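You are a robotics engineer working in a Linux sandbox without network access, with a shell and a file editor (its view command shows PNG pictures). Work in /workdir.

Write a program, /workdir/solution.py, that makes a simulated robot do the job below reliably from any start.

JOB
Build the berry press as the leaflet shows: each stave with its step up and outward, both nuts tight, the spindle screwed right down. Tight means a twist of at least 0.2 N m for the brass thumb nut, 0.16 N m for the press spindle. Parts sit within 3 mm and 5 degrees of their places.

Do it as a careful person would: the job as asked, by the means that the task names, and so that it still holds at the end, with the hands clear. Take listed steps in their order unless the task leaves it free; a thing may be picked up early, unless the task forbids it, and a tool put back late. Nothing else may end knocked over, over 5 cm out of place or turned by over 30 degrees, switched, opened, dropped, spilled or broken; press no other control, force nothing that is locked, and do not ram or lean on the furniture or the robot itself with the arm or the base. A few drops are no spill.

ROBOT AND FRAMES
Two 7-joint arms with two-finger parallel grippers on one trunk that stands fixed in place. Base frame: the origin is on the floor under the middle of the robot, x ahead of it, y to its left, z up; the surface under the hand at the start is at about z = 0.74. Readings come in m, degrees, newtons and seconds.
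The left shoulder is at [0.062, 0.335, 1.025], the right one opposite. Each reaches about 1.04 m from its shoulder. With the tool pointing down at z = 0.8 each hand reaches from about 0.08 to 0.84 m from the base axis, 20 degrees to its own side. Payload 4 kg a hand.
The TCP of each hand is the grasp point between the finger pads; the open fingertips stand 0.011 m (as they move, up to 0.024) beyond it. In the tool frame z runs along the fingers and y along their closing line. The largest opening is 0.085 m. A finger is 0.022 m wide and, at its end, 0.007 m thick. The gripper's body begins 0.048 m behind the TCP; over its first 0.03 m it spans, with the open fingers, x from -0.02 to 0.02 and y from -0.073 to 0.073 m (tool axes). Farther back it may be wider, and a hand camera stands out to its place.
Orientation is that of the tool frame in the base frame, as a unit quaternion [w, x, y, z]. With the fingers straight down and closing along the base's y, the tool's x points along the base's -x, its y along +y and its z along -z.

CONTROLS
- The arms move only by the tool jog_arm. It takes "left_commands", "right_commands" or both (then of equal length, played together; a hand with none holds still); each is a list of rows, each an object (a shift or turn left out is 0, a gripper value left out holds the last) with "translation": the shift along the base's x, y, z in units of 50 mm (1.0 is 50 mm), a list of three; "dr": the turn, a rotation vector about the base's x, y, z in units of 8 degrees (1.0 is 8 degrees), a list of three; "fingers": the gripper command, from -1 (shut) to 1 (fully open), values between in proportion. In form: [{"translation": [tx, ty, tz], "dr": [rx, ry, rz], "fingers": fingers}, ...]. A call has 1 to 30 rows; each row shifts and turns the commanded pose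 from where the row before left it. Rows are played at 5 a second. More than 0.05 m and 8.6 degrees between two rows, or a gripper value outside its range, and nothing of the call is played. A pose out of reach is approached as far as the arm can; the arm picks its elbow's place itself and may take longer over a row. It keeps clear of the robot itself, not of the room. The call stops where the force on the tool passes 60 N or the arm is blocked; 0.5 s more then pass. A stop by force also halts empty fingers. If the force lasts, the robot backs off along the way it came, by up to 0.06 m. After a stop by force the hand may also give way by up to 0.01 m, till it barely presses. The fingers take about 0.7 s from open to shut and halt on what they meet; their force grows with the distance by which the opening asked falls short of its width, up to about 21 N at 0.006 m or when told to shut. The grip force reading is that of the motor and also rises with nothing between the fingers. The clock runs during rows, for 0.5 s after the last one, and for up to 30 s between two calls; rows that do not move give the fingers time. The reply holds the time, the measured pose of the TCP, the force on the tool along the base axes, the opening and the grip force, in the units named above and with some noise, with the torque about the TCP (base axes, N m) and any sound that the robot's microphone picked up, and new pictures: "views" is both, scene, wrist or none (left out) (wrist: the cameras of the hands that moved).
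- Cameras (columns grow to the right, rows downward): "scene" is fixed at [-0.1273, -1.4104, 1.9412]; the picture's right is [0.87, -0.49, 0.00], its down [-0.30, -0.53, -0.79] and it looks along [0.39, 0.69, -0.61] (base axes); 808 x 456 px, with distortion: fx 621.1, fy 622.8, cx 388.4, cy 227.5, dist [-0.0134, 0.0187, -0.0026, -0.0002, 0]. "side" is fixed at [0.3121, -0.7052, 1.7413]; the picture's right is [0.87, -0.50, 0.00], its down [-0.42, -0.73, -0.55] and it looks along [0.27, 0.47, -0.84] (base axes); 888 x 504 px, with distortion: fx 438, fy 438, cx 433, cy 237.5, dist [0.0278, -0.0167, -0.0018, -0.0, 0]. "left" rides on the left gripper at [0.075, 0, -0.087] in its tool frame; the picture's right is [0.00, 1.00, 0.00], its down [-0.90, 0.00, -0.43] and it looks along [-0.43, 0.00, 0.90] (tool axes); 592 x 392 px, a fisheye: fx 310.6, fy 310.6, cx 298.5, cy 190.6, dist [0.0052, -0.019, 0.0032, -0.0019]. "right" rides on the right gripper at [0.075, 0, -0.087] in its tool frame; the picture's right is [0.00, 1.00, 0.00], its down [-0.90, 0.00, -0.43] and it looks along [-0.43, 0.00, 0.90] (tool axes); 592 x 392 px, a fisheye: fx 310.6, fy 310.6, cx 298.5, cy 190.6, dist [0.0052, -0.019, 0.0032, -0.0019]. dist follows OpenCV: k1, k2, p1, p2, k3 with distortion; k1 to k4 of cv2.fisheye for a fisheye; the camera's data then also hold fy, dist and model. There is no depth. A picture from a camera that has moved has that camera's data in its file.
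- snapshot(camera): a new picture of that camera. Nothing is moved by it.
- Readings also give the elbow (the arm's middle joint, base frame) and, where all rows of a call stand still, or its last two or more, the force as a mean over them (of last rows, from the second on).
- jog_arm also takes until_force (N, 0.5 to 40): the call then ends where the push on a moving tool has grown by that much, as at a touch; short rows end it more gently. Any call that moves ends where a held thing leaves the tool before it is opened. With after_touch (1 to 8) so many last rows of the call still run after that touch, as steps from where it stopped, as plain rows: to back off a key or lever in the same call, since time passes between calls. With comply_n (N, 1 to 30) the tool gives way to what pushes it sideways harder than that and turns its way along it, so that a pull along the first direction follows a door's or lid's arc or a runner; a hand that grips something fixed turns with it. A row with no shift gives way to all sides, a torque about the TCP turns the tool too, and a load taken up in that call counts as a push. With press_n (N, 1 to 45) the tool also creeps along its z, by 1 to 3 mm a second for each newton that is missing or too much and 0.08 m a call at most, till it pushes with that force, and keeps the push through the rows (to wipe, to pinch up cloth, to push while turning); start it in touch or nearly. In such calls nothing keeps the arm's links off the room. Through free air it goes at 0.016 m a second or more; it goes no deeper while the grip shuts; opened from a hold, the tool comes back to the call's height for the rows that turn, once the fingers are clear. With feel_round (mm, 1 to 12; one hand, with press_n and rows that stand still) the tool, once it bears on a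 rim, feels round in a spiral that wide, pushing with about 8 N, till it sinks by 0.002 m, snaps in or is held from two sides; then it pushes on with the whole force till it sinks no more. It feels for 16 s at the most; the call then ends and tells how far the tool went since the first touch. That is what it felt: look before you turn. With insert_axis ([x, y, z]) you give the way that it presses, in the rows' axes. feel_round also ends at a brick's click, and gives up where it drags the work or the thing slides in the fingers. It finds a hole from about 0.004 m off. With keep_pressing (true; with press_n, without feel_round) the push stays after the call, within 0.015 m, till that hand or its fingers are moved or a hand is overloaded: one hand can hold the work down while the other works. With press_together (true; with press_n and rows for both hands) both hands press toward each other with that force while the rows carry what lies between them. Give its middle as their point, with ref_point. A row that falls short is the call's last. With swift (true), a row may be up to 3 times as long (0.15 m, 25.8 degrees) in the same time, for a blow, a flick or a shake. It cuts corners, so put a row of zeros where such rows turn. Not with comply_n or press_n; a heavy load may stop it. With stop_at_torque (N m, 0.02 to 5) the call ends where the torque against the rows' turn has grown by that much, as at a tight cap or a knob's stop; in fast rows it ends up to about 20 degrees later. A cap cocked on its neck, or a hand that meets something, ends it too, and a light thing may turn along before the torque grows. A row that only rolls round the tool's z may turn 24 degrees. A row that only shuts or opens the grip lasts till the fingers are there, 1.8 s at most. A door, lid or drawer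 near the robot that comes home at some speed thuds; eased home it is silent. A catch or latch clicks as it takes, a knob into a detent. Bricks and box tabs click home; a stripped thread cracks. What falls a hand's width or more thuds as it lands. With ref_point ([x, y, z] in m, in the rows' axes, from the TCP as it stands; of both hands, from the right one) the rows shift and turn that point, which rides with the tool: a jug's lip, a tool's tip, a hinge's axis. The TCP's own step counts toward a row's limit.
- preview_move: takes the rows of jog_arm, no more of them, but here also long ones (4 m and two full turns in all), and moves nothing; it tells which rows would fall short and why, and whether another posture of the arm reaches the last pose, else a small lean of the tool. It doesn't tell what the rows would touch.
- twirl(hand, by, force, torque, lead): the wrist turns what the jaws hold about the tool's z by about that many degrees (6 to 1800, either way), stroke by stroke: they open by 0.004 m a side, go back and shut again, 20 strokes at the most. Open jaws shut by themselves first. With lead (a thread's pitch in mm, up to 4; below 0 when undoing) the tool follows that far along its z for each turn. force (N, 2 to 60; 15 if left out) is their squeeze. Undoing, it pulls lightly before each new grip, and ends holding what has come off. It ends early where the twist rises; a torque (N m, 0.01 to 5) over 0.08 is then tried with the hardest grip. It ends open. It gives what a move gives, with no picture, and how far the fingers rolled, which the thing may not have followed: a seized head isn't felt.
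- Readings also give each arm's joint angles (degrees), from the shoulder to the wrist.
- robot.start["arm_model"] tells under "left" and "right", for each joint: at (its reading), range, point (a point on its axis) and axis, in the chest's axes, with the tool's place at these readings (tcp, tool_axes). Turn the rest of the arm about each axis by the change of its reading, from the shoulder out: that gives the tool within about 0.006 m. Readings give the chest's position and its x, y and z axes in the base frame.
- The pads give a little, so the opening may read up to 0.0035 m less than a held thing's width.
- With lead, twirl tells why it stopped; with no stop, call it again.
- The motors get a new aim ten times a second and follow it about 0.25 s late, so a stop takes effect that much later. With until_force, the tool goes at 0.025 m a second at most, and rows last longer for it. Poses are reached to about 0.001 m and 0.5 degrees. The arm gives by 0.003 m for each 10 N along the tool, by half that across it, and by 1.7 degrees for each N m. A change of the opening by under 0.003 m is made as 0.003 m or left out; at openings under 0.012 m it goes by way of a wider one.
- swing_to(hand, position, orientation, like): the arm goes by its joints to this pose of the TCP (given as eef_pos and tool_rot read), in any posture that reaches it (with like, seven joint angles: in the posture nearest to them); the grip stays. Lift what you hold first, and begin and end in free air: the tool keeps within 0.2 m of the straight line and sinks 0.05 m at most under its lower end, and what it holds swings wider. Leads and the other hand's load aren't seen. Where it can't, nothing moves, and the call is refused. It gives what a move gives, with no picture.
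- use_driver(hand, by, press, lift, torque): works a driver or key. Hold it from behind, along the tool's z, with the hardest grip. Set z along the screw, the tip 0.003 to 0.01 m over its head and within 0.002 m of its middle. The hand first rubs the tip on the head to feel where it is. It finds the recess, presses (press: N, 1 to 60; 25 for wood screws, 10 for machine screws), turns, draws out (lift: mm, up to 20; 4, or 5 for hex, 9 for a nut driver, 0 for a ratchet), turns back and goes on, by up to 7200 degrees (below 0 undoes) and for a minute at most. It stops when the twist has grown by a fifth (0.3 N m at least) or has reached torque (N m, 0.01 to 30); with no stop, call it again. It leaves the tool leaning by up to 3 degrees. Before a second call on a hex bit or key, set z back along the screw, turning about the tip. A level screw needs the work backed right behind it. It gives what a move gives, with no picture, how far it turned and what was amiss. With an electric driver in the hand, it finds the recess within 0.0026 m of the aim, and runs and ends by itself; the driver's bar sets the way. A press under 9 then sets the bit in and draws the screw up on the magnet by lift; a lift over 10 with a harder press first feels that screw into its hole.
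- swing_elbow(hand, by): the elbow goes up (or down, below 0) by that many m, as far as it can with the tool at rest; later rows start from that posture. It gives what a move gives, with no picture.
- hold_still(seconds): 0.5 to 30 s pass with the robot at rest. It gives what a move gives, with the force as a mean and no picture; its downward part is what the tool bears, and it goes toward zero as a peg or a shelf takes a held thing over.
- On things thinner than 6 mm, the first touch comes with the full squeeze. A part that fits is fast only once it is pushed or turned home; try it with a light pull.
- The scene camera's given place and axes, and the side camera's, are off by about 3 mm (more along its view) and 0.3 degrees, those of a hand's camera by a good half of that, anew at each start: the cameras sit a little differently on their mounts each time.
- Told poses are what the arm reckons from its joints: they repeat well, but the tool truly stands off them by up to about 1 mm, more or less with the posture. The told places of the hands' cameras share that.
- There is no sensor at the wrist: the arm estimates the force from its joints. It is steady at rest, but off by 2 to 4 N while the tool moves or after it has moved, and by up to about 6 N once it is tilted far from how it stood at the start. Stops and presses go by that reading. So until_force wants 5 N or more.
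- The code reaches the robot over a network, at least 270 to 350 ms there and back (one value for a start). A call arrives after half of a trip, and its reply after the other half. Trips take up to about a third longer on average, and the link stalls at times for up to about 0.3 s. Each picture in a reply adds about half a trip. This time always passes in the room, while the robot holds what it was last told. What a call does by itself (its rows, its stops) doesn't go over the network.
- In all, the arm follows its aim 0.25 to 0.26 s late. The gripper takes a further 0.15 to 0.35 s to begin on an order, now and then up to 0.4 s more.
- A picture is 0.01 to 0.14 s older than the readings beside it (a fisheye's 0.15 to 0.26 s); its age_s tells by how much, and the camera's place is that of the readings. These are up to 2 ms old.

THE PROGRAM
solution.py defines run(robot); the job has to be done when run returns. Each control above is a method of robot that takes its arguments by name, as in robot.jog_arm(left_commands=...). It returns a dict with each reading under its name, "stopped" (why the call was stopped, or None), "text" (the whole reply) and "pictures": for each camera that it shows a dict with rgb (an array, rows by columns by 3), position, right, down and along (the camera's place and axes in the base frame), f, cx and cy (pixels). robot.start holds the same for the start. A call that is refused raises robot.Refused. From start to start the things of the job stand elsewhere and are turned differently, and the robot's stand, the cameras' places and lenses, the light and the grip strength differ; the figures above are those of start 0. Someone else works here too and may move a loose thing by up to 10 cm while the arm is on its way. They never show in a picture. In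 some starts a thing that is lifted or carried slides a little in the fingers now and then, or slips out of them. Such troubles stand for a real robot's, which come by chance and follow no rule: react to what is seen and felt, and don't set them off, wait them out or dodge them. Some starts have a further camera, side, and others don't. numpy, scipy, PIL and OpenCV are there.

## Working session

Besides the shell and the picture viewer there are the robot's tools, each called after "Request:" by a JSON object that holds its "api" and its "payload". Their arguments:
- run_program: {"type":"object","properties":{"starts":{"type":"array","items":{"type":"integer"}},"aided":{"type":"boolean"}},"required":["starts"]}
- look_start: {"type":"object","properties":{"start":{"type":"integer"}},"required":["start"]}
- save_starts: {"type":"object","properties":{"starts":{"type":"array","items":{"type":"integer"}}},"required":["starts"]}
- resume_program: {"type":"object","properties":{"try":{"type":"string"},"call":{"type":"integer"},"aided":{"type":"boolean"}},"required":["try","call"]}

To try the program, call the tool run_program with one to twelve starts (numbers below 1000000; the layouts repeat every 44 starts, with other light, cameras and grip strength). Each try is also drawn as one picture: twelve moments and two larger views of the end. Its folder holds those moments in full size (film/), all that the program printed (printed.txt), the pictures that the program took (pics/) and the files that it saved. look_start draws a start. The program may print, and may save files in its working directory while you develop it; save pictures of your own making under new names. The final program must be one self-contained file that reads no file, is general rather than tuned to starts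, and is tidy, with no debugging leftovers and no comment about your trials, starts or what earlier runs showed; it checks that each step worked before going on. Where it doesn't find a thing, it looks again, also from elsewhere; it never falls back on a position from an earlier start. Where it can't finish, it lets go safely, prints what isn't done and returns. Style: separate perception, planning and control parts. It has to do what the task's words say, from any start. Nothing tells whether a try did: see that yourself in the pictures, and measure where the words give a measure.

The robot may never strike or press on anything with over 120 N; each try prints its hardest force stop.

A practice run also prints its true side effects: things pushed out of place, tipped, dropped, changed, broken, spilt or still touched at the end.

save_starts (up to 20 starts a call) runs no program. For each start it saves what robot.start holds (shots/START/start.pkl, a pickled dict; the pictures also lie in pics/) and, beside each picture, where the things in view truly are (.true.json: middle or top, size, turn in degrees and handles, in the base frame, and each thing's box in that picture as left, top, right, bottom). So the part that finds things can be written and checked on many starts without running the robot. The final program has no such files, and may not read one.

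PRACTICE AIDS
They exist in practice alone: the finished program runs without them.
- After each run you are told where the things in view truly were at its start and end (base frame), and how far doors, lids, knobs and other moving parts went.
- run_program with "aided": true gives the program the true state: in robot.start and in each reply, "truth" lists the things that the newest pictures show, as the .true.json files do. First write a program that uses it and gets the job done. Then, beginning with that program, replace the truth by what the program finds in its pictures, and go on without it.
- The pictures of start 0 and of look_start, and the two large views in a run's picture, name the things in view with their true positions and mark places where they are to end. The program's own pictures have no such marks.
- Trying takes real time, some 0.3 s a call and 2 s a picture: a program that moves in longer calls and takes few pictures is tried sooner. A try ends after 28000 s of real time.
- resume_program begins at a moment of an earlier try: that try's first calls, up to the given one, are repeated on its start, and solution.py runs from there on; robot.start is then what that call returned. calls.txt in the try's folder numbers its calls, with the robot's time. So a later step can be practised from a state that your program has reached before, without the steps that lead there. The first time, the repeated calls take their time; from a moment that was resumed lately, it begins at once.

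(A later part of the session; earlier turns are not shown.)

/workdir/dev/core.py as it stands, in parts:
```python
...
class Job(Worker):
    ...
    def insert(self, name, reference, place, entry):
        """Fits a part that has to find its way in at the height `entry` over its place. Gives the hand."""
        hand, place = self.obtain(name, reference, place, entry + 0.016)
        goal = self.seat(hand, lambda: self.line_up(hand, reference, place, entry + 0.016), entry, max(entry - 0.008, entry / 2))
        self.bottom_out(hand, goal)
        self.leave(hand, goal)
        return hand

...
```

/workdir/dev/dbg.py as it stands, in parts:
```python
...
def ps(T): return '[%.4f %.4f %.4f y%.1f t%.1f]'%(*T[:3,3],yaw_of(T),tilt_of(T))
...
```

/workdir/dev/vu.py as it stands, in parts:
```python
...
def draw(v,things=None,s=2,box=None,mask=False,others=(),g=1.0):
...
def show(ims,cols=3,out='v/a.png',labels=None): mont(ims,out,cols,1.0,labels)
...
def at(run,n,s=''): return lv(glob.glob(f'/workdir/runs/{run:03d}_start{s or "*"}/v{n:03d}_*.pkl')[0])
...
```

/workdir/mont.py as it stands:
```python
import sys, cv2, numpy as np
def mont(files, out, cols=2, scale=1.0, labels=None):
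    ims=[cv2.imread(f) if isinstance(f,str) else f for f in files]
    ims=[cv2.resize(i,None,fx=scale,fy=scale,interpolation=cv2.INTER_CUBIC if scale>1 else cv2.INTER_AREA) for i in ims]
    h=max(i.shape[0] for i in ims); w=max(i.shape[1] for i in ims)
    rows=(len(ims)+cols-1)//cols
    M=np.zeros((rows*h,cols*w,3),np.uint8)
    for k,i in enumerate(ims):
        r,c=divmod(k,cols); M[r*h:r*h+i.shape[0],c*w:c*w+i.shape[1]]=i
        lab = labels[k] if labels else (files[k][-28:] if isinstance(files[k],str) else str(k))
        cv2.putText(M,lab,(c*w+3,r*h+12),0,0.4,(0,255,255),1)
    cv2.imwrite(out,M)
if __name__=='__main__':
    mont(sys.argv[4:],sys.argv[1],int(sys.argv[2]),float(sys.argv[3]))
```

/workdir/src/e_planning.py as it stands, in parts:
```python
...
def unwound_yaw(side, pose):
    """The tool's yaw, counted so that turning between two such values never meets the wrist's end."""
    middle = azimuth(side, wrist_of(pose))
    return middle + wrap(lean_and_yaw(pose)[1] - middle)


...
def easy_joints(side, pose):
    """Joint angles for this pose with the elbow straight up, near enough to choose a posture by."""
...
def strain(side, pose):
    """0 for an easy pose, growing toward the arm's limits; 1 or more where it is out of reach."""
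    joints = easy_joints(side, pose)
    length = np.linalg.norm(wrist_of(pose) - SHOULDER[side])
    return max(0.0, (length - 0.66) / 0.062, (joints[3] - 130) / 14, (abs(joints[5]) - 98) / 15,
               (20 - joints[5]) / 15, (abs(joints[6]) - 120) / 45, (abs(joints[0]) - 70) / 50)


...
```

```bash
cd /workdir; ls runs/045_start0 | head -30; ls runs/045_start0 | wc -l; sed -n '783,795p;936,958p' runs/045_start0/calls.txt | cut -c1-330; cat dev/h/common.py; cat dev/dbg.py
```

```text
calls.txt
film
film.png
log.txt
pics
printed.txt
s_10.pkl
s_11.pkl
s_12.pkl
s_13.pkl
s_14.pkl
s_15.pkl
s_16.pkl
s_17.pkl
s_18.pkl
s_19.pkl
s_2.pkl
s_20.pkl
s_21.pkl
s_22.pkl
s_3.pkl
s_4.pkl
s_5.pkl
s_6.pkl
s_7.pkl
s_8.pkl
s_9.pkl
solution.py
v1003_r.pkl
v1005_r.pkl
246
783 1577.4 s jog_arm
784 1579.0 s jog_arm
785 1580.2 s jog_arm
786 1582.1 s jog_arm
787 1648.5 s twirl
788 1649.8 s jog_arm
789 1652.8 s jog_arm
790 1653.9 s jog_arm
791 1655.0 s jog_arm
792 1656.6 s jog_arm
793 1657.7 s jog_arm
794 1658.8 s jog_arm
795 1660.1 s jog_arm
936 2224.6 s jog_arm
937 2226.2 s jog_arm
938 2227.4 s jog_arm
939 2228.4 s jog_arm
940 2229.6 s jog_arm
941 2230.7 s jog_arm
942 2232.3 s jog_arm
943 2234.0 s jog_arm
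944 2235.7 s jog_arm
945 2237.0 s jog_arm
946 2240.1 s jog_arm
947 2241.9 s jog_arm
948 2243.3 s jog_arm
949 2244.8 s jog_arm
950 2246.1 s jog_arm
951 2247.3 s jog_arm
952 2253.0 s jog_arm
953 2254.6 s jog_arm
954 2261.2 s jog_arm
955 2262.4 s jog_arm
956 2265.9 s jog_arm
957 2269.7 s jog_arm
958 2271.6 s jog_arm
import time,os
def tb(link,*names):
    r=link.call('snapshot',camera='scene')
    print([(t['centre'],t['yaw'],t['tilt']) for t in r.get('truth',[]) if any(n in t['name'] for n in names)])
def view_pose(point,yaw,h,back=0.03):
    return tool_pose(np.array([point[0],point[1],h])-back*heading(yaw),yaw)
CALLS=[0]; JOB=[None]; LOG=open('log.txt','w'); T0=time.time()
def log(*a): print('[%d]'%CALLS[0],*a,file=LOG,flush=True)
def say(*a): print('[%d]'%CALLS[0],*a); log(*a)
_call=Link.call
def call(self,control,**k):
    CALLS[0]+=1
    r=_call(self,control,**k)
    if r.get('stopped') and 'as much as was asked' not in r['stopped']: log('STOP',control,r['stopped'])
    if r.get('sound') or 'sound' in r['text'] or 'heard' in r['text']: log('SOUND',[l for l in r['text'].split('\n') if 'sound' in l or 'heard' in l])
    return r
Link.call=call
_look=Hand.look
def look(self):
    v=_look(self); j=JOB[0]; _n[0]=CALLS[0]-1
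    keep(v,self.side[0],(j.scene.others()+[h.carried if h is not self else h.load.at(v.tool@h.load.pose) for h in j.hands.values() if h.load]) if j else [])
    return v
Hand.look=look
_fit=fit_pose
def fit_pose(thing,views,*a,**k):
    f=_fit(thing,views,*a,**k); log('fit',thing.kind,dps(thing.pose,f.pose),'%.2f'%f.support,f.count); return f
_touch=Hand.touch
def touch(self,way,*a,**k):
    z=self.pose[2,3]; r=_touch(self,way,*a,**k); log('touch',np.round(np.array(way)*1000,1),r,'went %.1f'%(1000*(self.pose[2,3]-z)),ps(self.carried.pose) if self.load else ps(self.pose),self.force); return r
Hand.touch=touch
def save(job,tag):
    d=dict(calls=CALLS[0],things={n:(t.kind,t.pose) for n,t in job.scene.things.items()},
           hands={s:dict(aim=h.aim,mount=h.mount,load=h.load and (h.load.kind,h.load.pose),name=h.load_name,grip=h.grip and h.grip.__dict__) for s,h in job.hands.items()},
           scene={k:v for k,v in job.scene.__dict__.items() if k!='things'},
           job={k:v for k,v in job.__dict__.items() if k not in('link','hands','scene')})
    pickle.dump(d,open('s_%s.pkl'%tag,'wb')); log('saved',tag,'clock',job.link.readings['clock'],'real %.0f'%(time.time()-T0))
def restore(job,run,tag):
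    import glob
    d=pickle.load(open(glob.glob('/workdir/runs/%03d_*/s_%s.pkl'%(run,tag))[0],'rb')); CALLS[0]=d['calls']; JOB[0]=job
    job.scene.things={n:Thing(k,p) for n,(k,p) in d['things'].items()}; job.scene.__dict__.update(d['scene']); job.__dict__.update(d['job'])
    for s,e in d['hands'].items():
        h=job.hands[s]; h.aim,h.mount,h.load_name=e['aim'],e['mount'],e['name']; h.load=e['load'] and Thing(*e['load'])
        if e['grip']: h.grip=Grip.__new__(Grip); h.grip.__dict__.update(e['grip'])
def held_fit(job,hand,free=(0.002,0.002,0.002,3,3,3),z=0.012):
    v=hand.look()
    t=hand.load.at(v.tool@hand.load.pose)
    f=fit_outline(t,[v],free,job.scene.others(),CONTRAST.get(t.kind),(8,4,3,2),v.tool@frame((0,0,z)))
    return v,f
def txt(r): say(r['text'][:r['text'].find('clock')] if 'clock' in r['text'] else r['text'], r.get('stopped'))
def brief(r): return {k:v for k,v in r.items() if k not in('text','pictures','truth') and not k.startswith(('left','right','chest'))}
def nutz(hand,base,y,guess):
    v=hand.look()
    n=Thing('nut',base.pose@frame((0,y,ROD_TOP+guess)),[Tube(0.0128,(0.001,0.0135),'brass')])
    f=fit_outline(n,[v],(0.0003,0.0003,0.006,0,0,0),(),None,(8,5,3,2)); z=f.pose[2,3]-TABLE_Z-ROD_TOP; say('nut z %.1f %.2f'%(z*1000,f.support)); return z
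def spfit(job,hands,guess,free=(0.001,0.001,0.005,2,2,8)):
    vs=[h.look() for h in hands]
    f=fit_outline(Thing('spindle',guess),vs,free,job.scene.others('spindle'),None,(10,6,4,3,2)); say('spindle',ps(f.pose),'%.2f'%f.support); return f.pose
import pickle
np.set_printoptions(suppress=True,linewidth=200)
def ps(T): return '[%.4f %.4f %.4f y%.1f t%.1f]'%(*T[:3,3],yaw_of(T),tilt_of(T))
def dps(A,B):
    D=inverse(A)@B; return str(np.round(D[:3,3]*1000,1))+str(np.round(rotation_between(np.eye(4),D),1))
def st(h,tag=''):
    print(tag,h.side[0],np.round(place_of(h.pose),4),'e',np.round((h.pose-h.aim)[:3,3]*1000,1),'F',h.force,'T',h.reading('ft_torque'),'w',h.opening,h.reading('gripper_force'),'t',h.link.readings['clock'])
_n=[0]
def keep(v,tag,things=()):
    _n[0]+=1
    pickle.dump({'rgb':v.rgb.astype(np.uint8),'focal':v.focal,'centre':v.centre,'dist':v.dist,'tool':v.tool,'opening':v.opening,'mount':v.mount,'things':[(t.kind,t.pose) for t in things]},open('v%03d_%s.pkl'%(_n[0],tag),'wb'))
    return v
def truth(link,name):
    return [t for t in link.readings.get('truth',[]) if name in t['name']]
```

```bash
cd /workdir; cat src/e_planning.py
```

```text
# =====================================================================================
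# Planning
# =====================================================================================

SHOULDER = {"left": np.array([0.06, 0.33, 1.025]), "right": np.array([0.06, -0.33, 1.025])}
UPPER_ARM, FOREARM, WRIST_TO_TCP = 0.4208, 0.3143, 0.3095
POINTING_DOWN = np.diag([1.0, -1.0, -1.0, 1.0])


def tool_pose(position, yaw, lean=(0, 0, 0)):
    """The tool pointing down with its camera toward `yaw`, then leant by a level rotation vector."""
    return frame(position) @ turned(lean) @ frame(yaw=yaw) @ POINTING_DOWN


def leaning(toward, angle):
    """The lean that makes the fingers point toward this bearing."""
    return angle * heading(toward - 90)


def lean_and_yaw(pose):
    axis = np.cross(-UP, pose[:3, 2])
    lean = unit(axis) * math.degrees(math.atan2(np.linalg.norm(axis), -pose[2, 2]))
    return lean, yaw_of(turned(-lean) @ pose)


def wrist_of(pose):
    return pose[:3, 3] - WRIST_TO_TCP * pose[:3, 2]


def azimuth(side, position):
    return bearing(position - SHOULDER[side])


def unwound_yaw(side, pose):
    """The tool's yaw, counted so that turning between two such values never meets the wrist's end."""
    middle = azimuth(side, wrist_of(pose))
    return middle + wrap(lean_and_yaw(pose)[1] - middle)


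def line_between(side, start, end, pace):
    """Poses along a straight move, each within one row's limits of the one before."""
    lean_a, lean_b = lean_and_yaw(start)[0], lean_and_yaw(end)[0]
    yaw_a, yaw_b = unwound_yaw(side, start), unwound_yaw(side, end)
    if abs(wrap(yaw_b - yaw_a)) < 15:
        yaw_b = yaw_a + wrap(yaw_b - yaw_a)
    turn = abs(yaw_b - yaw_a) + np.linalg.norm(lean_b - lean_a)
    way = end[:3, 3] - start[:3, 3]
    count = max(1, math.ceil(np.linalg.norm(way) / pace - 1e-6), math.ceil(turn / 8.0))
    return [tool_pose(start[:3, 3] + t * way, yaw_a + t * (yaw_b - yaw_a), lean_a + t * (lean_b - lean_a))
            for t in np.arange(1, count + 1) / count]


def easy_joints(side, pose):
    """Joint angles for this pose with the elbow straight up, near enough to choose a posture by."""
    span = wrist_of(pose) - SHOULDER[side]
    length = min(np.linalg.norm(span), UPPER_ARM + FOREARM - 1e-6)
    rise = math.degrees(math.atan2(span[2], math.hypot(span[0], span[1])))
    at_shoulder = math.acos(np.clip((UPPER_ARM ** 2 + length ** 2 - FOREARM ** 2) / (2 * UPPER_ARM * length), -1, 1))
    at_elbow = math.acos(np.clip((UPPER_ARM ** 2 + FOREARM ** 2 - length ** 2) / (2 * UPPER_ARM * FOREARM), -1, 1))
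    shoulder, elbow = 90 - rise - math.degrees(at_shoulder), 180 - math.degrees(at_elbow)
    rest = inverse(frame(yaw=bearing(span)) @ turned((0, shoulder + elbow, 0))) @ pose @ frame(yaw=180)
    bend = math.degrees(math.acos(np.clip(rest[2, 2], -1, 1)))
    roll = bearing(rest[:3, 2])
    if abs(roll) > 110:
        roll, bend = wrap(roll + 180), -bend
    twist = yaw_of(inverse(frame(yaw=roll) @ turned((0, bend, 0))) @ rest)
    sign = 1 if side == "left" else -1
    return [-sign * bearing(span), shoulder, 0.0, elbow, sign * roll, bend, sign * twist]


def strain(side, pose):
    """0 for an easy pose, growing toward the arm's limits; 1 or more where it is out of reach."""
    joints = easy_joints(side, pose)
    length = np.linalg.norm(wrist_of(pose) - SHOULDER[side])
    return max(0.0, (length - 0.66) / 0.062, (joints[3] - 130) / 14, (abs(joints[5]) - 98) / 15,
               (20 - joints[5]) / 15, (abs(joints[6]) - 120) / 45, (abs(joints[0]) - 70) / 50)


def effort(side, pose):
    """How little the arm likes this pose; infinite out of reach."""
    load = strain(side, pose)
    turn = wrap(lean_and_yaw(pose)[1] - azimuth(side, wrist_of(pose)))
    return math.inf if load >= 1 else load ** 2 + 0.3 * (turn / 180) ** 2 + 0.3 * ((180 - tilt_of(pose)) / 45) ** 2


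def clearance(body, pose, points):
    """The least distance of a body, given in the frame of the tool at `pose`, from the points and the table."""
    local = apply(inverse(pose), points)
    local = local[(np.abs(local[:, :2]).max(axis=1) < 0.16) & (local[:, 2] < 0.16)]
    room = body.at(pose @ body.pose).surface(0.03)[:, 2].min() - TABLE_Z
    return min(room, body.distance(local).min()) if len(local) else room


def within_reach(side, pose):
    inward = -0.01 * heading(azimuth(side, wrist_of(pose)))
    for _ in range(30):
        if np.linalg.norm(wrist_of(pose) - SHOULDER[side]) < 0.718:
            break
        pose = shifted(pose, inward)
    return pose


CRUISE = POST_HEIGHT + 0.015


def route(side, start, end, body, points, margin=0.02):
    """Corners of a way from start to end that keeps the body off the points: up, across and down.
    A long way passes over all loose things, since they may have been moved."""
    def passable(a, b, room):
        return all(strain(side, pose) < 1.1 and clearance(body, pose, points) >= room
                   for pose in line_between(side, a, b, 0.015))

    def corner(pose, height):
        return within_reach(side, raised(pose, max(0.0, height - pose[2, 3])))

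    def overhang(pose):
        return pose[2, 3] - body.at(pose @ body.pose).surface(0.03)[:, 2].min()

    lowest = min(start[2, 3], end[2, 3])
    cruising = max(lowest, (TABLE_Z + CRUISE + max(overhang(start), overhang(end))) * (gap(start, end) > 0.15))
    if cruising == lowest and clearance(body, start, points) >= margin and passable(start, end, margin):
        return [end]
    near_start, near_end = (min(0.004, clearance(body, pose, points) - 0.001) for pose in (start, end))
    for room, first in ((margin, cruising), (0.4 * margin, lowest)):
        for height in np.arange(first, 1.16, 0.02):
            a, b = corner(start, height), corner(end, height)
            if (clearance(body, a, points) >= room and clearance(body, b, points) >= room and passable(a, b, room)
                    and passable(start, a, near_start) and passable(b, end, near_end)):
                return [a, b, end]
    raise Trouble("there is no free way for the hand")


LOOKOUTS = ((0.36, 0.5, 30), (0.68, 0.44, 25), (0.68, 0.12, 25), (0.52, 0.28, 25), (0.36, 0.15, 30))


def lookouts(side, attempt):
    """Poses from which a hand sees its half of the table; they differ from attempt to attempt."""
    sign = 1 if side == "left" else -1
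    back, aside, yaw = ((0, 0, 0), (0.04, 0.08, 25), (0.02, -0.07, -25))[attempt % 3]
    return [tool_pose((x - back * (x > 0.4), sign * (y + aside), 1.07), sign * yaw, leaning(0, lean)) for x, y, lean in LOOKOUTS]


def viewpoint(point, yaw, lean, distance):
    """The tool pose whose camera has the point in sight at this distance, clear of the fingers."""
    return tool_pose(point, yaw, lean) @ frame((0.225 * distance - 0.075, 0, 0.087 - 0.974 * distance))


def choose_viewpoint(side, point, turn, distance, body, points):
    """A viewpoint with the camera turned by `turn` from the far side of the point."""
    toward = azimuth(side, point)
    poses = [(viewpoint(point, toward + turn, leaning(toward, lean), distance + more), more)
             for lean in (0, 12, 24, 36) for more in (0, 0.03, 0.06, 0.1)]
    for cost, pose in sorted(((effort(side, pose) + 4 * more, pose) for pose, more in poses), key=lambda pair: pair[0]):
        if math.isfinite(cost) and clearance(body, pose, points) > 0.021:
            return pose
    raise Trouble(f"the {side} hand has no room to look")


def choose_side_view(side, point, across, body, points, things):
    """A viewpoint with a low, free sight of the point, as square as may be to the bearing `across`; or None."""
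    options = []
    for aside, lean, turn, distance in itertools.product(range(-75, 76, 25), (35, 45, 55), (0, -60, 60, -90, 90), (0.2, 0.25)):
        toward = azimuth(side, point) + aside
        pose = viewpoint(point, toward + turn, leaning(toward, lean), distance)
        sight = unit(point - place_of(pose @ CAMERA))
        options.append((effort(side, pose) + 2 * sight[2] ** 2 + (sight @ heading(across)) ** 2 + 2 * distance, pose))
    for cost, pose in sorted(options, key=lambda option: option[0]):
        eye = place_of(pose @ CAMERA)
        if (math.isfinite(cost) and clearance(body, pose, points) > 0.04
                and all(thing.entries(eye, (point - eye)[None]).min() > 0.97 for thing in things)):
            return pose
    return None


class Grip:
    """A tool pose in a part's frame. The tool's axis runs through `centre`, leant about the closing
    line, and the fingertips end `beyond` it. The fingers come `play` wider than the part is there."""

    def __init__(self, centre, beyond, yaw, lean, width, play):
        self.pose = backed(tool_pose(centre, yaw, leaning(yaw, lean)), fingertip(width) - beyond)
        self.width, self.opening, self.loose = width, width + play, width + min(play, 0.009)

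    def off_table(self, pose):
        """This grip of a part at `pose`, drawn back till the fingertips clear the table; None if that is too far."""
        tool, side = pose @ self.pose, self.opening / 2 + 0.0075
        tips = apply(tool, [(x, y, fingertip(self.width)) for x in (-0.011, 0.011) for y in (-side, side)])
        back = max(0.0, TABLE_Z + TIP_HEIGHT - tips[:, 2].min()) / max(-tool[2, 2], 0.01)
        grip = copy.copy(self)
        grip.pose = backed(self.pose, back)
        return grip if back < 0.0125 and tool[2, 2] < -0.3 else None


TIP_HEIGHT = 0.0025
ALL_ROUND = range(0, 360, 30)
LEANS = range(-120, 121, 15)
HOOP_MIDDLE = HOOP_RADIUS - HOOP_WALL / 2


def low_grip(place, yaw, lean, width, play):
    """A grip of a flat part, with the fingertips just over the table."""
    return Grip(np.add(place, (TIP_HEIGHT + 0.011 * abs(math.sin(math.radians(lean)))) * UP), 0, yaw, lean, width, play)


def pan_grips():
    """Grips across the pan's plate. A finger is wider than a slot, so it leans and only its corner dips in."""
    depth, grips = 0.0075, []
    for yaw, lean in itertools.product(range(18, 360, 36), (30, -30, 40, -40)):
        angle = math.radians(lean)
        ahead = math.copysign(0.011, lean) * math.cos(angle) - depth / math.tan(2 * angle)
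        tips = ahead * heading(yaw) + (PAN_PLATE - depth + 0.011 * abs(math.sin(angle))) * UP
        grips.append(Grip(tips, 0, yaw, lean, 0.075, 0.006))
    return grips


def fitting_grips(kind):
    """Grips with which a part can be put into its place."""
    if kind == "pan":
        return pan_grips()
    if kind == "stave":
        return [Grip((TAB_MIDDLE, 0, STAVE_STEP + 0.003), 0, yaw, 0, 0.007, 0.012) for yaw in (-90, 90)]
    if kind == "hoop":
        return [Grip(HOOP_MIDDLE * heading(a) + 0.009 * UP, 0, a + turn, 0, HOOP_WALL, 0.012)
                for a in ALL_ROUND for turn in (-90, 90)]
    if kind == "stamp":
        return [Grip((0, 0, STAMP_HEIGHT - 0.008), 0.01, yaw, 0, 0.028, 0.014) for yaw in ALL_ROUND]
    if kind == "post":
        return [Grip((0, 0, POST_HEIGHT - 0.025), 0.01, yaw, lean, 0.03, 0.016) for yaw in ALL_ROUND for lean in (0, 20)]
    if kind == "beam":
        return [low_grip((0, 0, 0), yaw, 0, 0.034, 0.016) for yaw in (0, 180)]
    if kind == "nut":
        return [low_grip((0, 0, 0), yaw, 0, 0.026, 0.014) for yaw in ALL_ROUND]
    return [Grip((0, 0, BAR_Z), 0.002, 0, lean, BAR_LENGTH, 0.014) for lean in (50, 55, 60, 70)]


def moving_grips(kind):
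    """Grips with which a part can be set down elsewhere. Leaning ones reach farther and stand a lying part up."""
    slight = (0, 15, -15, 30, -30, 45, -45)
    if kind == "pan":
        return pan_grips()
    if kind == "stave":
        return [Grip((0, 0, z), 0.006, yaw, lean, width, 0.012) for lean in LEANS
                for yaw, z, width in ((0, 0.07, 0.02), (180, 0.07, 0.02), (90, 0.06, 0.012), (-90, 0.06, 0.012))]
    if kind == "hoop":
        return [low_grip(HOOP_MIDDLE * heading(a), a + turn, lean, HOOP_WALL, 0.012)
                for a in ALL_ROUND for turn in (-90, 90) for lean in slight]
    if kind == "stamp":
        return [Grip((0, 0, 0.065), 0.01, yaw, lean, 0.028, 0.016) for yaw in ALL_ROUND for lean in LEANS]
    if kind == "post":
        return [Grip((0, 0, 0.09), 0.01, yaw, lean, 0.03, 0.016) for yaw in ALL_ROUND for lean in LEANS]
    if kind == "beam":
        return [low_grip((x, 0, 0), yaw, lean, 0.034, play) for x in (0, -0.025, 0.025) for yaw in (0, 180)
                for lean in slight[:5] for play in (0.016, 0.008)]
    if kind == "nut":
        return [low_grip((0, 0, 0), yaw, lean, 0.026, 0.014) for yaw in ALL_ROUND for lean in slight[:5]]
    return [Grip((0, 0, z), 0.006, yaw, lean, 0.012, play) for z in (0.046, 0.035, 0.022) for yaw in (0, 180)
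            for lean in LEANS for play in (0.012, 0.006) if abs(lean) > 50 or z < 0.04]


def has_room(pose, opening, points, room=0.003):
    """Whether the hand can stand at this pose and come to it along its axis."""
    hand = gripper(np.eye(4), opening)
    return all(clearance(hand, backed(pose, by), points) >= (room if by else 0.5 * room) for by in (0, 0.02, 0.05))


def choose_goal(side, grip, goals, rise, points, extras=0.0, turn=0.0):
    """The index of the easiest goal for a part in this grip, and its cost. The part comes down
    by `rise` and is then turned by `turn` about its axis."""
    costs = np.array([max(effort(side, pose @ grip.pose) for pose in (raised(goal, rise), goal, goal @ frame(yaw=turn)))
                      for goal in goals])
    costs += extras
    for index in np.argsort(costs):
        pose = goals[index] @ grip.pose
        if math.isfinite(costs[index]) and all(has_room(raised(pose, by), grip.loose, points) for by in (0, 0.04, 0.09)):
            return index, costs[index]
    return None, math.inf


def choose_grip(thing, grips, points, follow_up, sides=tuple(SHOULDER)):
    """The hand and grip that take the thing most easily. `follow_up(side, grip)` is the cost of what comes after."""
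    options = []
    for side, grip in itertools.product(sides, filter(None, (grip.off_table(thing.pose) for grip in grips))):
        pose = thing.pose @ grip.pose
        options.append((max(effort(side, pose), effort(side, raised(pose, 0.03))), side, grip))
    best, weighed = (math.inf, None, None), 0
    for cost, side, grip in sorted(options, key=lambda option: option[0]):
        if cost >= best[0] or weighed >= 24:
            break
        pose = thing.pose @ grip.pose
        if has_room(pose, grip.opening, points):
            cramped = max(0.0, 0.012 - gripper(pose, grip.opening).distance(points).min()) / 0.03
            total = cost + cramped + 20 * max(0.0, 0.012 - grip.opening + grip.width) + follow_up(side, grip)
            weighed += math.isfinite(total)
            if total < best[0]:
                best = (total, side, grip)
    return best[1:]


def free_spots(side, thing, upright, points, table, count=4):
    """Handy poses on the bare table for a thing, and what each costs. It ends upright or lies as it
    does now: the spindle across the arm's way, other parts with their foot away from the shoulder."""
    places = CELLS[::7, ::7].reshape(-1, 2)
    reach = np.linalg.norm(places - SHOULDER[side][:2], axis=1)
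    places, reach = (values[(reach > 0.3) & (reach < 0.62)] for values in (places, reach))
    rest = np.eye(4) if upright else frame(yaw=-bearing(-thing.pose[:3, 2])) @ shifted(thing.pose, -place_of(thing.pose) * (1, 1, 0) - TABLE_Z * UP)
    tree, yaws, costs = cKDTree(points[:, :2]), np.array(ALL_ROUND), []
    for yaw in yaws:
        footprint = places[:, None] + np.unique(thing.at(frame(yaw=yaw) @ rest).surface(0.02)[:, :2].round(3), axis=0)
        room = tree.query(footprint, distance_upper_bound=0.08)[0].min(axis=1)
        cost = (10 * np.maximum(0, 0.07 - room) + 3 * np.maximum(0, reach - 0.52)
                + 0.7 * np.linalg.norm(places - thing.pose[:2, 3], axis=1))
        away = np.degrees(np.arctan2(*(places - SHOULDER[side][:2]).T[::-1]))
        askew = np.abs(np.abs(wrap(yaw - away)) - 90 * (thing.kind == "spindle"))
        fits = (room > 0.02) & (inset(table, footprint).min(axis=1) > 0.025) & (upright | (askew < 35))
        costs.append(np.where(fits, cost, np.inf))
    costs, spots, extras = np.array(costs), [], []
    for _ in range(count):
        index = costs.min(axis=0).argmin()
        for yaw, cost in zip(yaws, costs[:, index]):
            if math.isfinite(cost):
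                spots.append(frame((*places[index], TABLE_Z), yaw) @ rest)
                extras.append(cost)
        costs[:, np.linalg.norm(places - places[index], axis=1) < 0.07] = np.inf
    return spots, np.array(extras)


def plan_move(thing, points, kept_clear, table):
    """Hand, grip and goal for setting a part down in a handier place, upright if that can be done."""
    lying = tilt_of(thing.pose) > 45
    for upright in [True] * (thing.kind != "spindle") + [False] * lying:
        spots = {side: free_spots(side, thing, upright, np.vstack([points, kept_clear]), table) for side in SHOULDER}

        def placing(side, grip):
            return choose_goal(side, grip, spots[side][0], 0.04, points, spots[side][1])

        side, grip = choose_grip(thing, moving_grips(thing.kind), points, lambda s, g: placing(s, g)[1])
        if side is not None:
            return side, grip, spots[side][0][placing(side, grip)[0]]
    raise Trouble(f"no hand can move the {thing.kind}")


def plan_put_away(side, load, grip, points, table):
    """A goal on the table for a part that is in the hand."""
    thing = load.at(frame((*(SHOULDER[side][:2] + (0.42, 0)), TABLE_Z)) @ REST_POSES[load.kind][0])
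    spots, costs = free_spots(side, thing, load.kind != "spindle", points, table)
    index = choose_goal(side, grip, spots, 0.04, points, costs)[0]
    if index is None:
        raise Trouble(f"there is no room to put the {load.kind} down")
    return spots[index]


CARRY_HEIGHT = 0.045


def in_the_way(scene, site):
    """The things that the base would meet on its way to a site, or that would stand too close to it there."""
    base = scene["base"]
    board = Thing("base", base.pose, [Box((-0.08, 0.08), (-0.125, 0.125), (-0.1, 0.3))])
    names = []
    for name, thing in scene.things.items():
        if name == "base" or name in scene.fitted or gap(thing.pose, site) > 0.6:
            continue
        points = thing.surface(0.02)
        tall = points[:, 2].max() > TABLE_Z + CARRY_HEIGHT - 0.012
        start = board.distance(points).min()
        passing = min(board.at(blend(base.pose, site, share)).distance(points).min() for share in (0.1, 0.2, 0.35, 0.5, 0.7, 0.85))
        if board.at(site).distance(points).min() < (0.035 if tall else 0.025) or (tall and passing < min(0.015, start - 0.002)):
            names.append(name)
    return names


def choose_site(scene):
    """Where the base is to stand so that both hands can work on it, and what has to make way for that."""
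    base, options = scene["base"], []
    corners = [(x, y, 0) for x in (-0.08, 0.08) for y in (-0.125, 0.125)]
    sites = [frame((x, y, TABLE_Z), yaw_of(base.pose) + turn) for x in np.arange(0.42, 0.58, 0.01)
             for y in np.arange(-0.1, 0.101, 0.02) for turn in (0, -15, 15, -30, 30, -50, 50, -70, 70)]
    for site in [base.pose, *sites]:
        stretch = max(gap(site @ rod, frame(shoulder)) for rod in RODS for shoulder in SHOULDER.values())
        if stretch < 0.665 and inset(scene.table, apply(site, corners)).min() > 0.008:
            turn = abs(wrap(yaw_of(site) - yaw_of(base.pose)))
            options.append(((max(0.0, stretch - 0.595) / 0.035) ** 2 + 2 * gap(site, base.pose) + (turn / 60) ** 2
                            + 0.3 * (site is not base.pose), site))
    best = (math.inf, None, None)
    for cost, site in sorted(options, key=lambda option: option[0]):
        if cost >= best[0]:
            break
        names = [] if site is base.pose else in_the_way(scene, site)
        total = cost + sum({"pan": 1.0, "block": math.inf, "rack": math.inf, "leaflet": math.inf}.get(name, 0.3) for name in names)
        if total < best[0]:
            best = (total, site, names)
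    if best[1] is None:
        raise Trouble("there is no place for the base within reach")
    return best[1:]


def plan_carry(base, site, points):
    """For each hand, a grip on one of the base's rods that serves all the way to the site."""
    stations = [base.pose, raised(base.pose, CARRY_HEIGHT), raised(blend(base.pose, site, 0.5), CARRY_HEIGHT),
                raised(site, CARRY_HEIGHT)]

    def choices(side, rod):
        grips = [Grip(apply(rod, (0, 0, ROD_TOP - 0.02)), 0.025, yaw, lean, 0.008, 0.024)
                 for yaw in ALL_ROUND for lean in (0, 15, -15, 30, -30)]
        costs = [max(effort(side, pose @ grip.pose) for pose in stations) for grip in grips]
        return [(costs[k], grips[k]) for k in np.argsort(costs)[:16] if math.isfinite(costs[k])
                and all(has_room(pose @ grips[k].pose, grips[k].opening, points, 0.012) for pose in (base.pose, site))]

    pairs = [(a[0] + b[0], a[1], b[1]) for rods in (RODS, RODS[::-1])
             for a, b in itertools.product(choices("left", rods[0]), choices("right", rods[1]))]
    for _, left, right in sorted(pairs, key=lambda pair: pair[0]):
        if all(gripper(backed(left.pose, by), left.opening).distance(
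                gripper(backed(right.pose, by), right.opening).surface(0.015)).min() > 0.05 for by in (0, 0.06)):
            return {"left": left, "right": right}
    raise Trouble("the hands cannot carry the base")
```

```bash
cd /workdir/dev; cat vu.py | head -60; cat > /tmp/a.py <<'E'
import sys; sys.path.insert(0,'/workdir/dev')
from vu import *
import glob
for c in (785,788,822,825,832,860,863,899,906,910):
    v=at(45,c); print(c,ps(v.tool),v.opening, unwound_yaw('right',v.tool), easy_joints('right',v.tool)[6])
E
python3 /tmp/a.py; ls ../runs/045_start0/ | grep -E "v9[1-5]"
```

```text
import sys; sys.path.insert(0,'/workdir/dev'); sys.path.insert(0,'/workdir')
from core import *
import core, glob, pickle, json, os
from mont import mont
exec(open('/workdir/dev/dbg.py').read())
def lv(f):
    d=pickle.load(open(f,'rb'))
    if 'reading' in d:
        r=d['reading']; side=min(('left','right'),key=lambda s:np.linalg.norm(np.array(r[s+'_eef_pos'])-d['position']))
        w,x,y,z=r[side+'_tool_rot']; T=frame(r[side+'_eef_pos']); T[:3,:3]=Rotation.from_quat([x,y,z,w]).as_matrix()
        return View(d,T[:3,3],r[side+'_grip_width'])
    v=View.__new__(View); v.__dict__.update(d); v.rgb=v.rgb.astype(np.float32); v._free=None
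    if 'told' in d: v.tool[:3,:3]=d['told'][:3,:3]@CAMERA[:3,:3].T
    v.things=[Thing(k,p) for k,p in d['things'] if k in SHAPES]; v.name=f
    for k,val in getattr(View,'DEFAULTS',{}).items(): v.__dict__.setdefault(k,val)
    return v
def sv(s,side):
    r=pickle.load(open(f'/workdir/shots/{s}/start.pkl','rb'))
    w,x,y,z=r[side+'_tool_rot']; T=frame(r[side+'_eef_pos']); T[:3,:3]=Rotation.from_quat([x,y,z,w]).as_matrix()
    return View(r['pictures'][side],T[:3,3],r[side+'_grip_width'])
def draw(v,things=None,s=2,box=None,mask=False,others=(),g=1.0):
    things=getattr(v,'things',[]) if things is None else things
    im=(255*(v.rgb[:,:,::-1]/255)**g).astype(np.uint8)
    im=cv2.resize(im,None,fx=s,fy=s,interpolation=cv2.INTER_CUBIC)
    if mask:
        m=cv2.resize(v.free,None,fx=s,fy=s)>0.5; e=m^cv2.erode(m.astype(np.uint8),np.ones((3,3))).astype(bool); im[e]=(255,255,0)
    for t in things:
        P,_=visible_outline(t,v,others)
        if t.kind=='pan': P=np.vstack([P,apply(t.pose,PAN_HOLES)])
        for u in (v.project(P)+0.5)*s-0.5: cv2.circle(im,(int(round(u[0]*8)),int(round(u[1]*8))),5,(255,0,255),-1,cv2.LINE_AA,3)
    if box is not None:
        if np.ndim(box[0])==1:
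            c=v.project(np.array(box[0])); w=box[1]; h=box[2] if len(box)>2 else w; box=(c[0]-w,c[1]-h,c[0]+w,c[1]+h)
        x0,y0=int(box[0]*s),int(box[1]*s); W,H=int((box[2]-box[0])*s),int((box[3]-box[1])*s); B=1500
        im=cv2.copyMakeBorder(im,B,B,B,B,0)[y0+B:y0+B+H,x0+B:x0+B+W]
    return im
def show(ims,cols=3,out='v/a.png',labels=None): mont(ims,out,cols,1.0,labels)
def ortho(v,pose,half,res,z=0.0,hy=None):
    hy=half if hy is None else hy
    xs=np.arange(-half,half,res)+res/2; ys=np.arange(-hy,hy,res)+res/2
    X,Y=np.meshgrid(xs,-ys); P=apply(pose,np.stack([X,Y,np.full_like(X,z)],-1))
    u=v.project(P).astype(np.float32)
    return cv2.remap(v.rgb[:,:,::-1].astype(np.uint8),u,None,cv2.INTER_CUBIC)
def grid(im,half,res,step=0.01,hy=None):
    im=im.copy(); hy=half if hy is None else hy
    for x in np.arange(-int(half/step),int(half/step)+1)*step:
        for y in np.arange(-int(hy/step),int(hy/step)+1)*step:
            cv2.circle(im,(int(round(((x+half)/res-0.5)*8)),int(round(((hy-y)/res-0.5)*8))),8,(255,0,255) if (x or y) else (0,0,255),-1,cv2.LINE_AA,3)
    return im
def fl(run,pat): return sorted(glob.glob(f'/workdir/runs/{run:03d}_*/v*{pat}*.pkl'))
os.chdir('/workdir')
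def survey(s,run=None):
    d=sorted(glob.glob(f'/workdir/runs/{run or "03[89]"}_start{s}'))[-1]
    return [lv(f) for f in sorted(glob.glob(d+'/v*.pkl'))[:8]]
STARTS=[0,7,3,8,11,15,20,22,27,30,1,2,4,6]
def mosaic(vs,things=(),res=0.003,table=None):
    xs=np.arange(1.05,0.2,-res); ys=np.arange(0.8,-0.9,-res)
    X,Y=np.meshgrid(xs,ys,indexing='ij'); P=np.stack([X,Y,np.full_like(X,0.755)],-1)
    best=np.zeros(X.shape); im=np.zeros(X.shape+(3,))
    for v in vs:
785 [0.4702 -0.1195 0.9794 y27.4 t179.6] 0.0376 27.42083884772916 0.10559305519569277
788 [0.4701 -0.1192 0.9463 y-152.8 t179.4] 0.0391 207.23982790273016 179.3933944360613
822 [0.4703 -0.1201 0.9753 y27.2 t180.0] 0.038 27.217602337607985 0.16761534248859816
825 [0.4701 -0.1195 0.9428 y-152.8 t179.5] 0.0391 -152.76405442208727 -179.3895368186721
832 [0.4701 -0.1196 0.9421 y-21.8 t179.6] 0.0395 -21.844885352612657 -48.72123899233826
860 [0.4689 0.0808 0.9800 y45.3 t179.7] 0.038 45.301698032664824 0.20406710996064265
863 [0.4691 0.0803 0.9473 y-135.3 t179.5] 0.0384 224.7280262811254 179.3490751661115
899 [0.4686 0.0803 0.9748 y45.2 t179.9] 0.038 45.16493884941166 0.002506936961447894
906 [0.4695 0.0801 0.9430 y-134.9 t179.0] 0.0376 -134.89745964451708 -179.6088733842016
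910 [0.4698 0.0806 0.9399 y27.7 t179.5] 0.0372 27.67978729277874 -17.37796608049684
v910_r.pkl
v914_r.pkl
v916_r.pkl
v919_r.pkl
v928_r.pkl
v931_r.pkl
v935_r.pkl
v936_l.pkl
v947_r.pkl
v948_l.pkl
v955_r.pkl
```

```bash
cd /workdir/dev; cat > /tmp/a.py <<'E'
import sys; sys.path.insert(0,'/workdir/dev')
from vu import *
ims=[]
for c in (919,928,931,935,936,947,948,955):
    v=at(45,c); print(c,ps(v.tool),v.opening, np.round(easy_joints('right',v.tool)), strain('right',v.tool))
    ims.append(draw(v,[t for t in v.things if t.kind in('spindle','beam')],s=1))
show(ims,3)
E
python3 /tmp/a.py
```

```text
919 [0.4831 -0.5527 0.8158 y132.2 t163.2] 0.0692 [-23.  33.   0. 115.  23.  18. 135.] 0.3284421596451081
928 [0.4913 -0.5632 0.7972 y132.2 t163.2] 0.0566 [-24.  36.   0. 113.  24.  16. 134.] 0.3092989242522473
931 [0.4538 -0.0132 1.0203 y-23.1 t110.9] 0.0566 [  74.   35.    0.  105.   72.   78. -139.] 0.42238316608691534
935 [0.4537 -0.0142 0.9981 y-23.9 t110.3] 0.0566 [  74.   37.    0.  107.   74.   77. -144.] 0.5262920942550561
936 [0.5134 0.1082 1.0163 y-43.4 t124.9] 0.0851 [ 50.  79.   0.   0.  27. 152. -87.] 3.683732746542368
947 [0.4515 -0.0182 0.9987 y-23.0 t110.7] 0.0365 [  74.   37.    0.  106.   72.   77. -143.] 0.5023334066030575
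948 [0.5130 0.1079 1.0166 y-43.4 t125.0] 0.0851 [ 50.  79.   0.   0.  27. 152. -87.] 3.6761253649914294
955 [0.4719 -0.3431 0.8891 y-87.4 t160.6] 0.0 [-16.  24.   0. 113. -28.  45. -52.] 0.0
```

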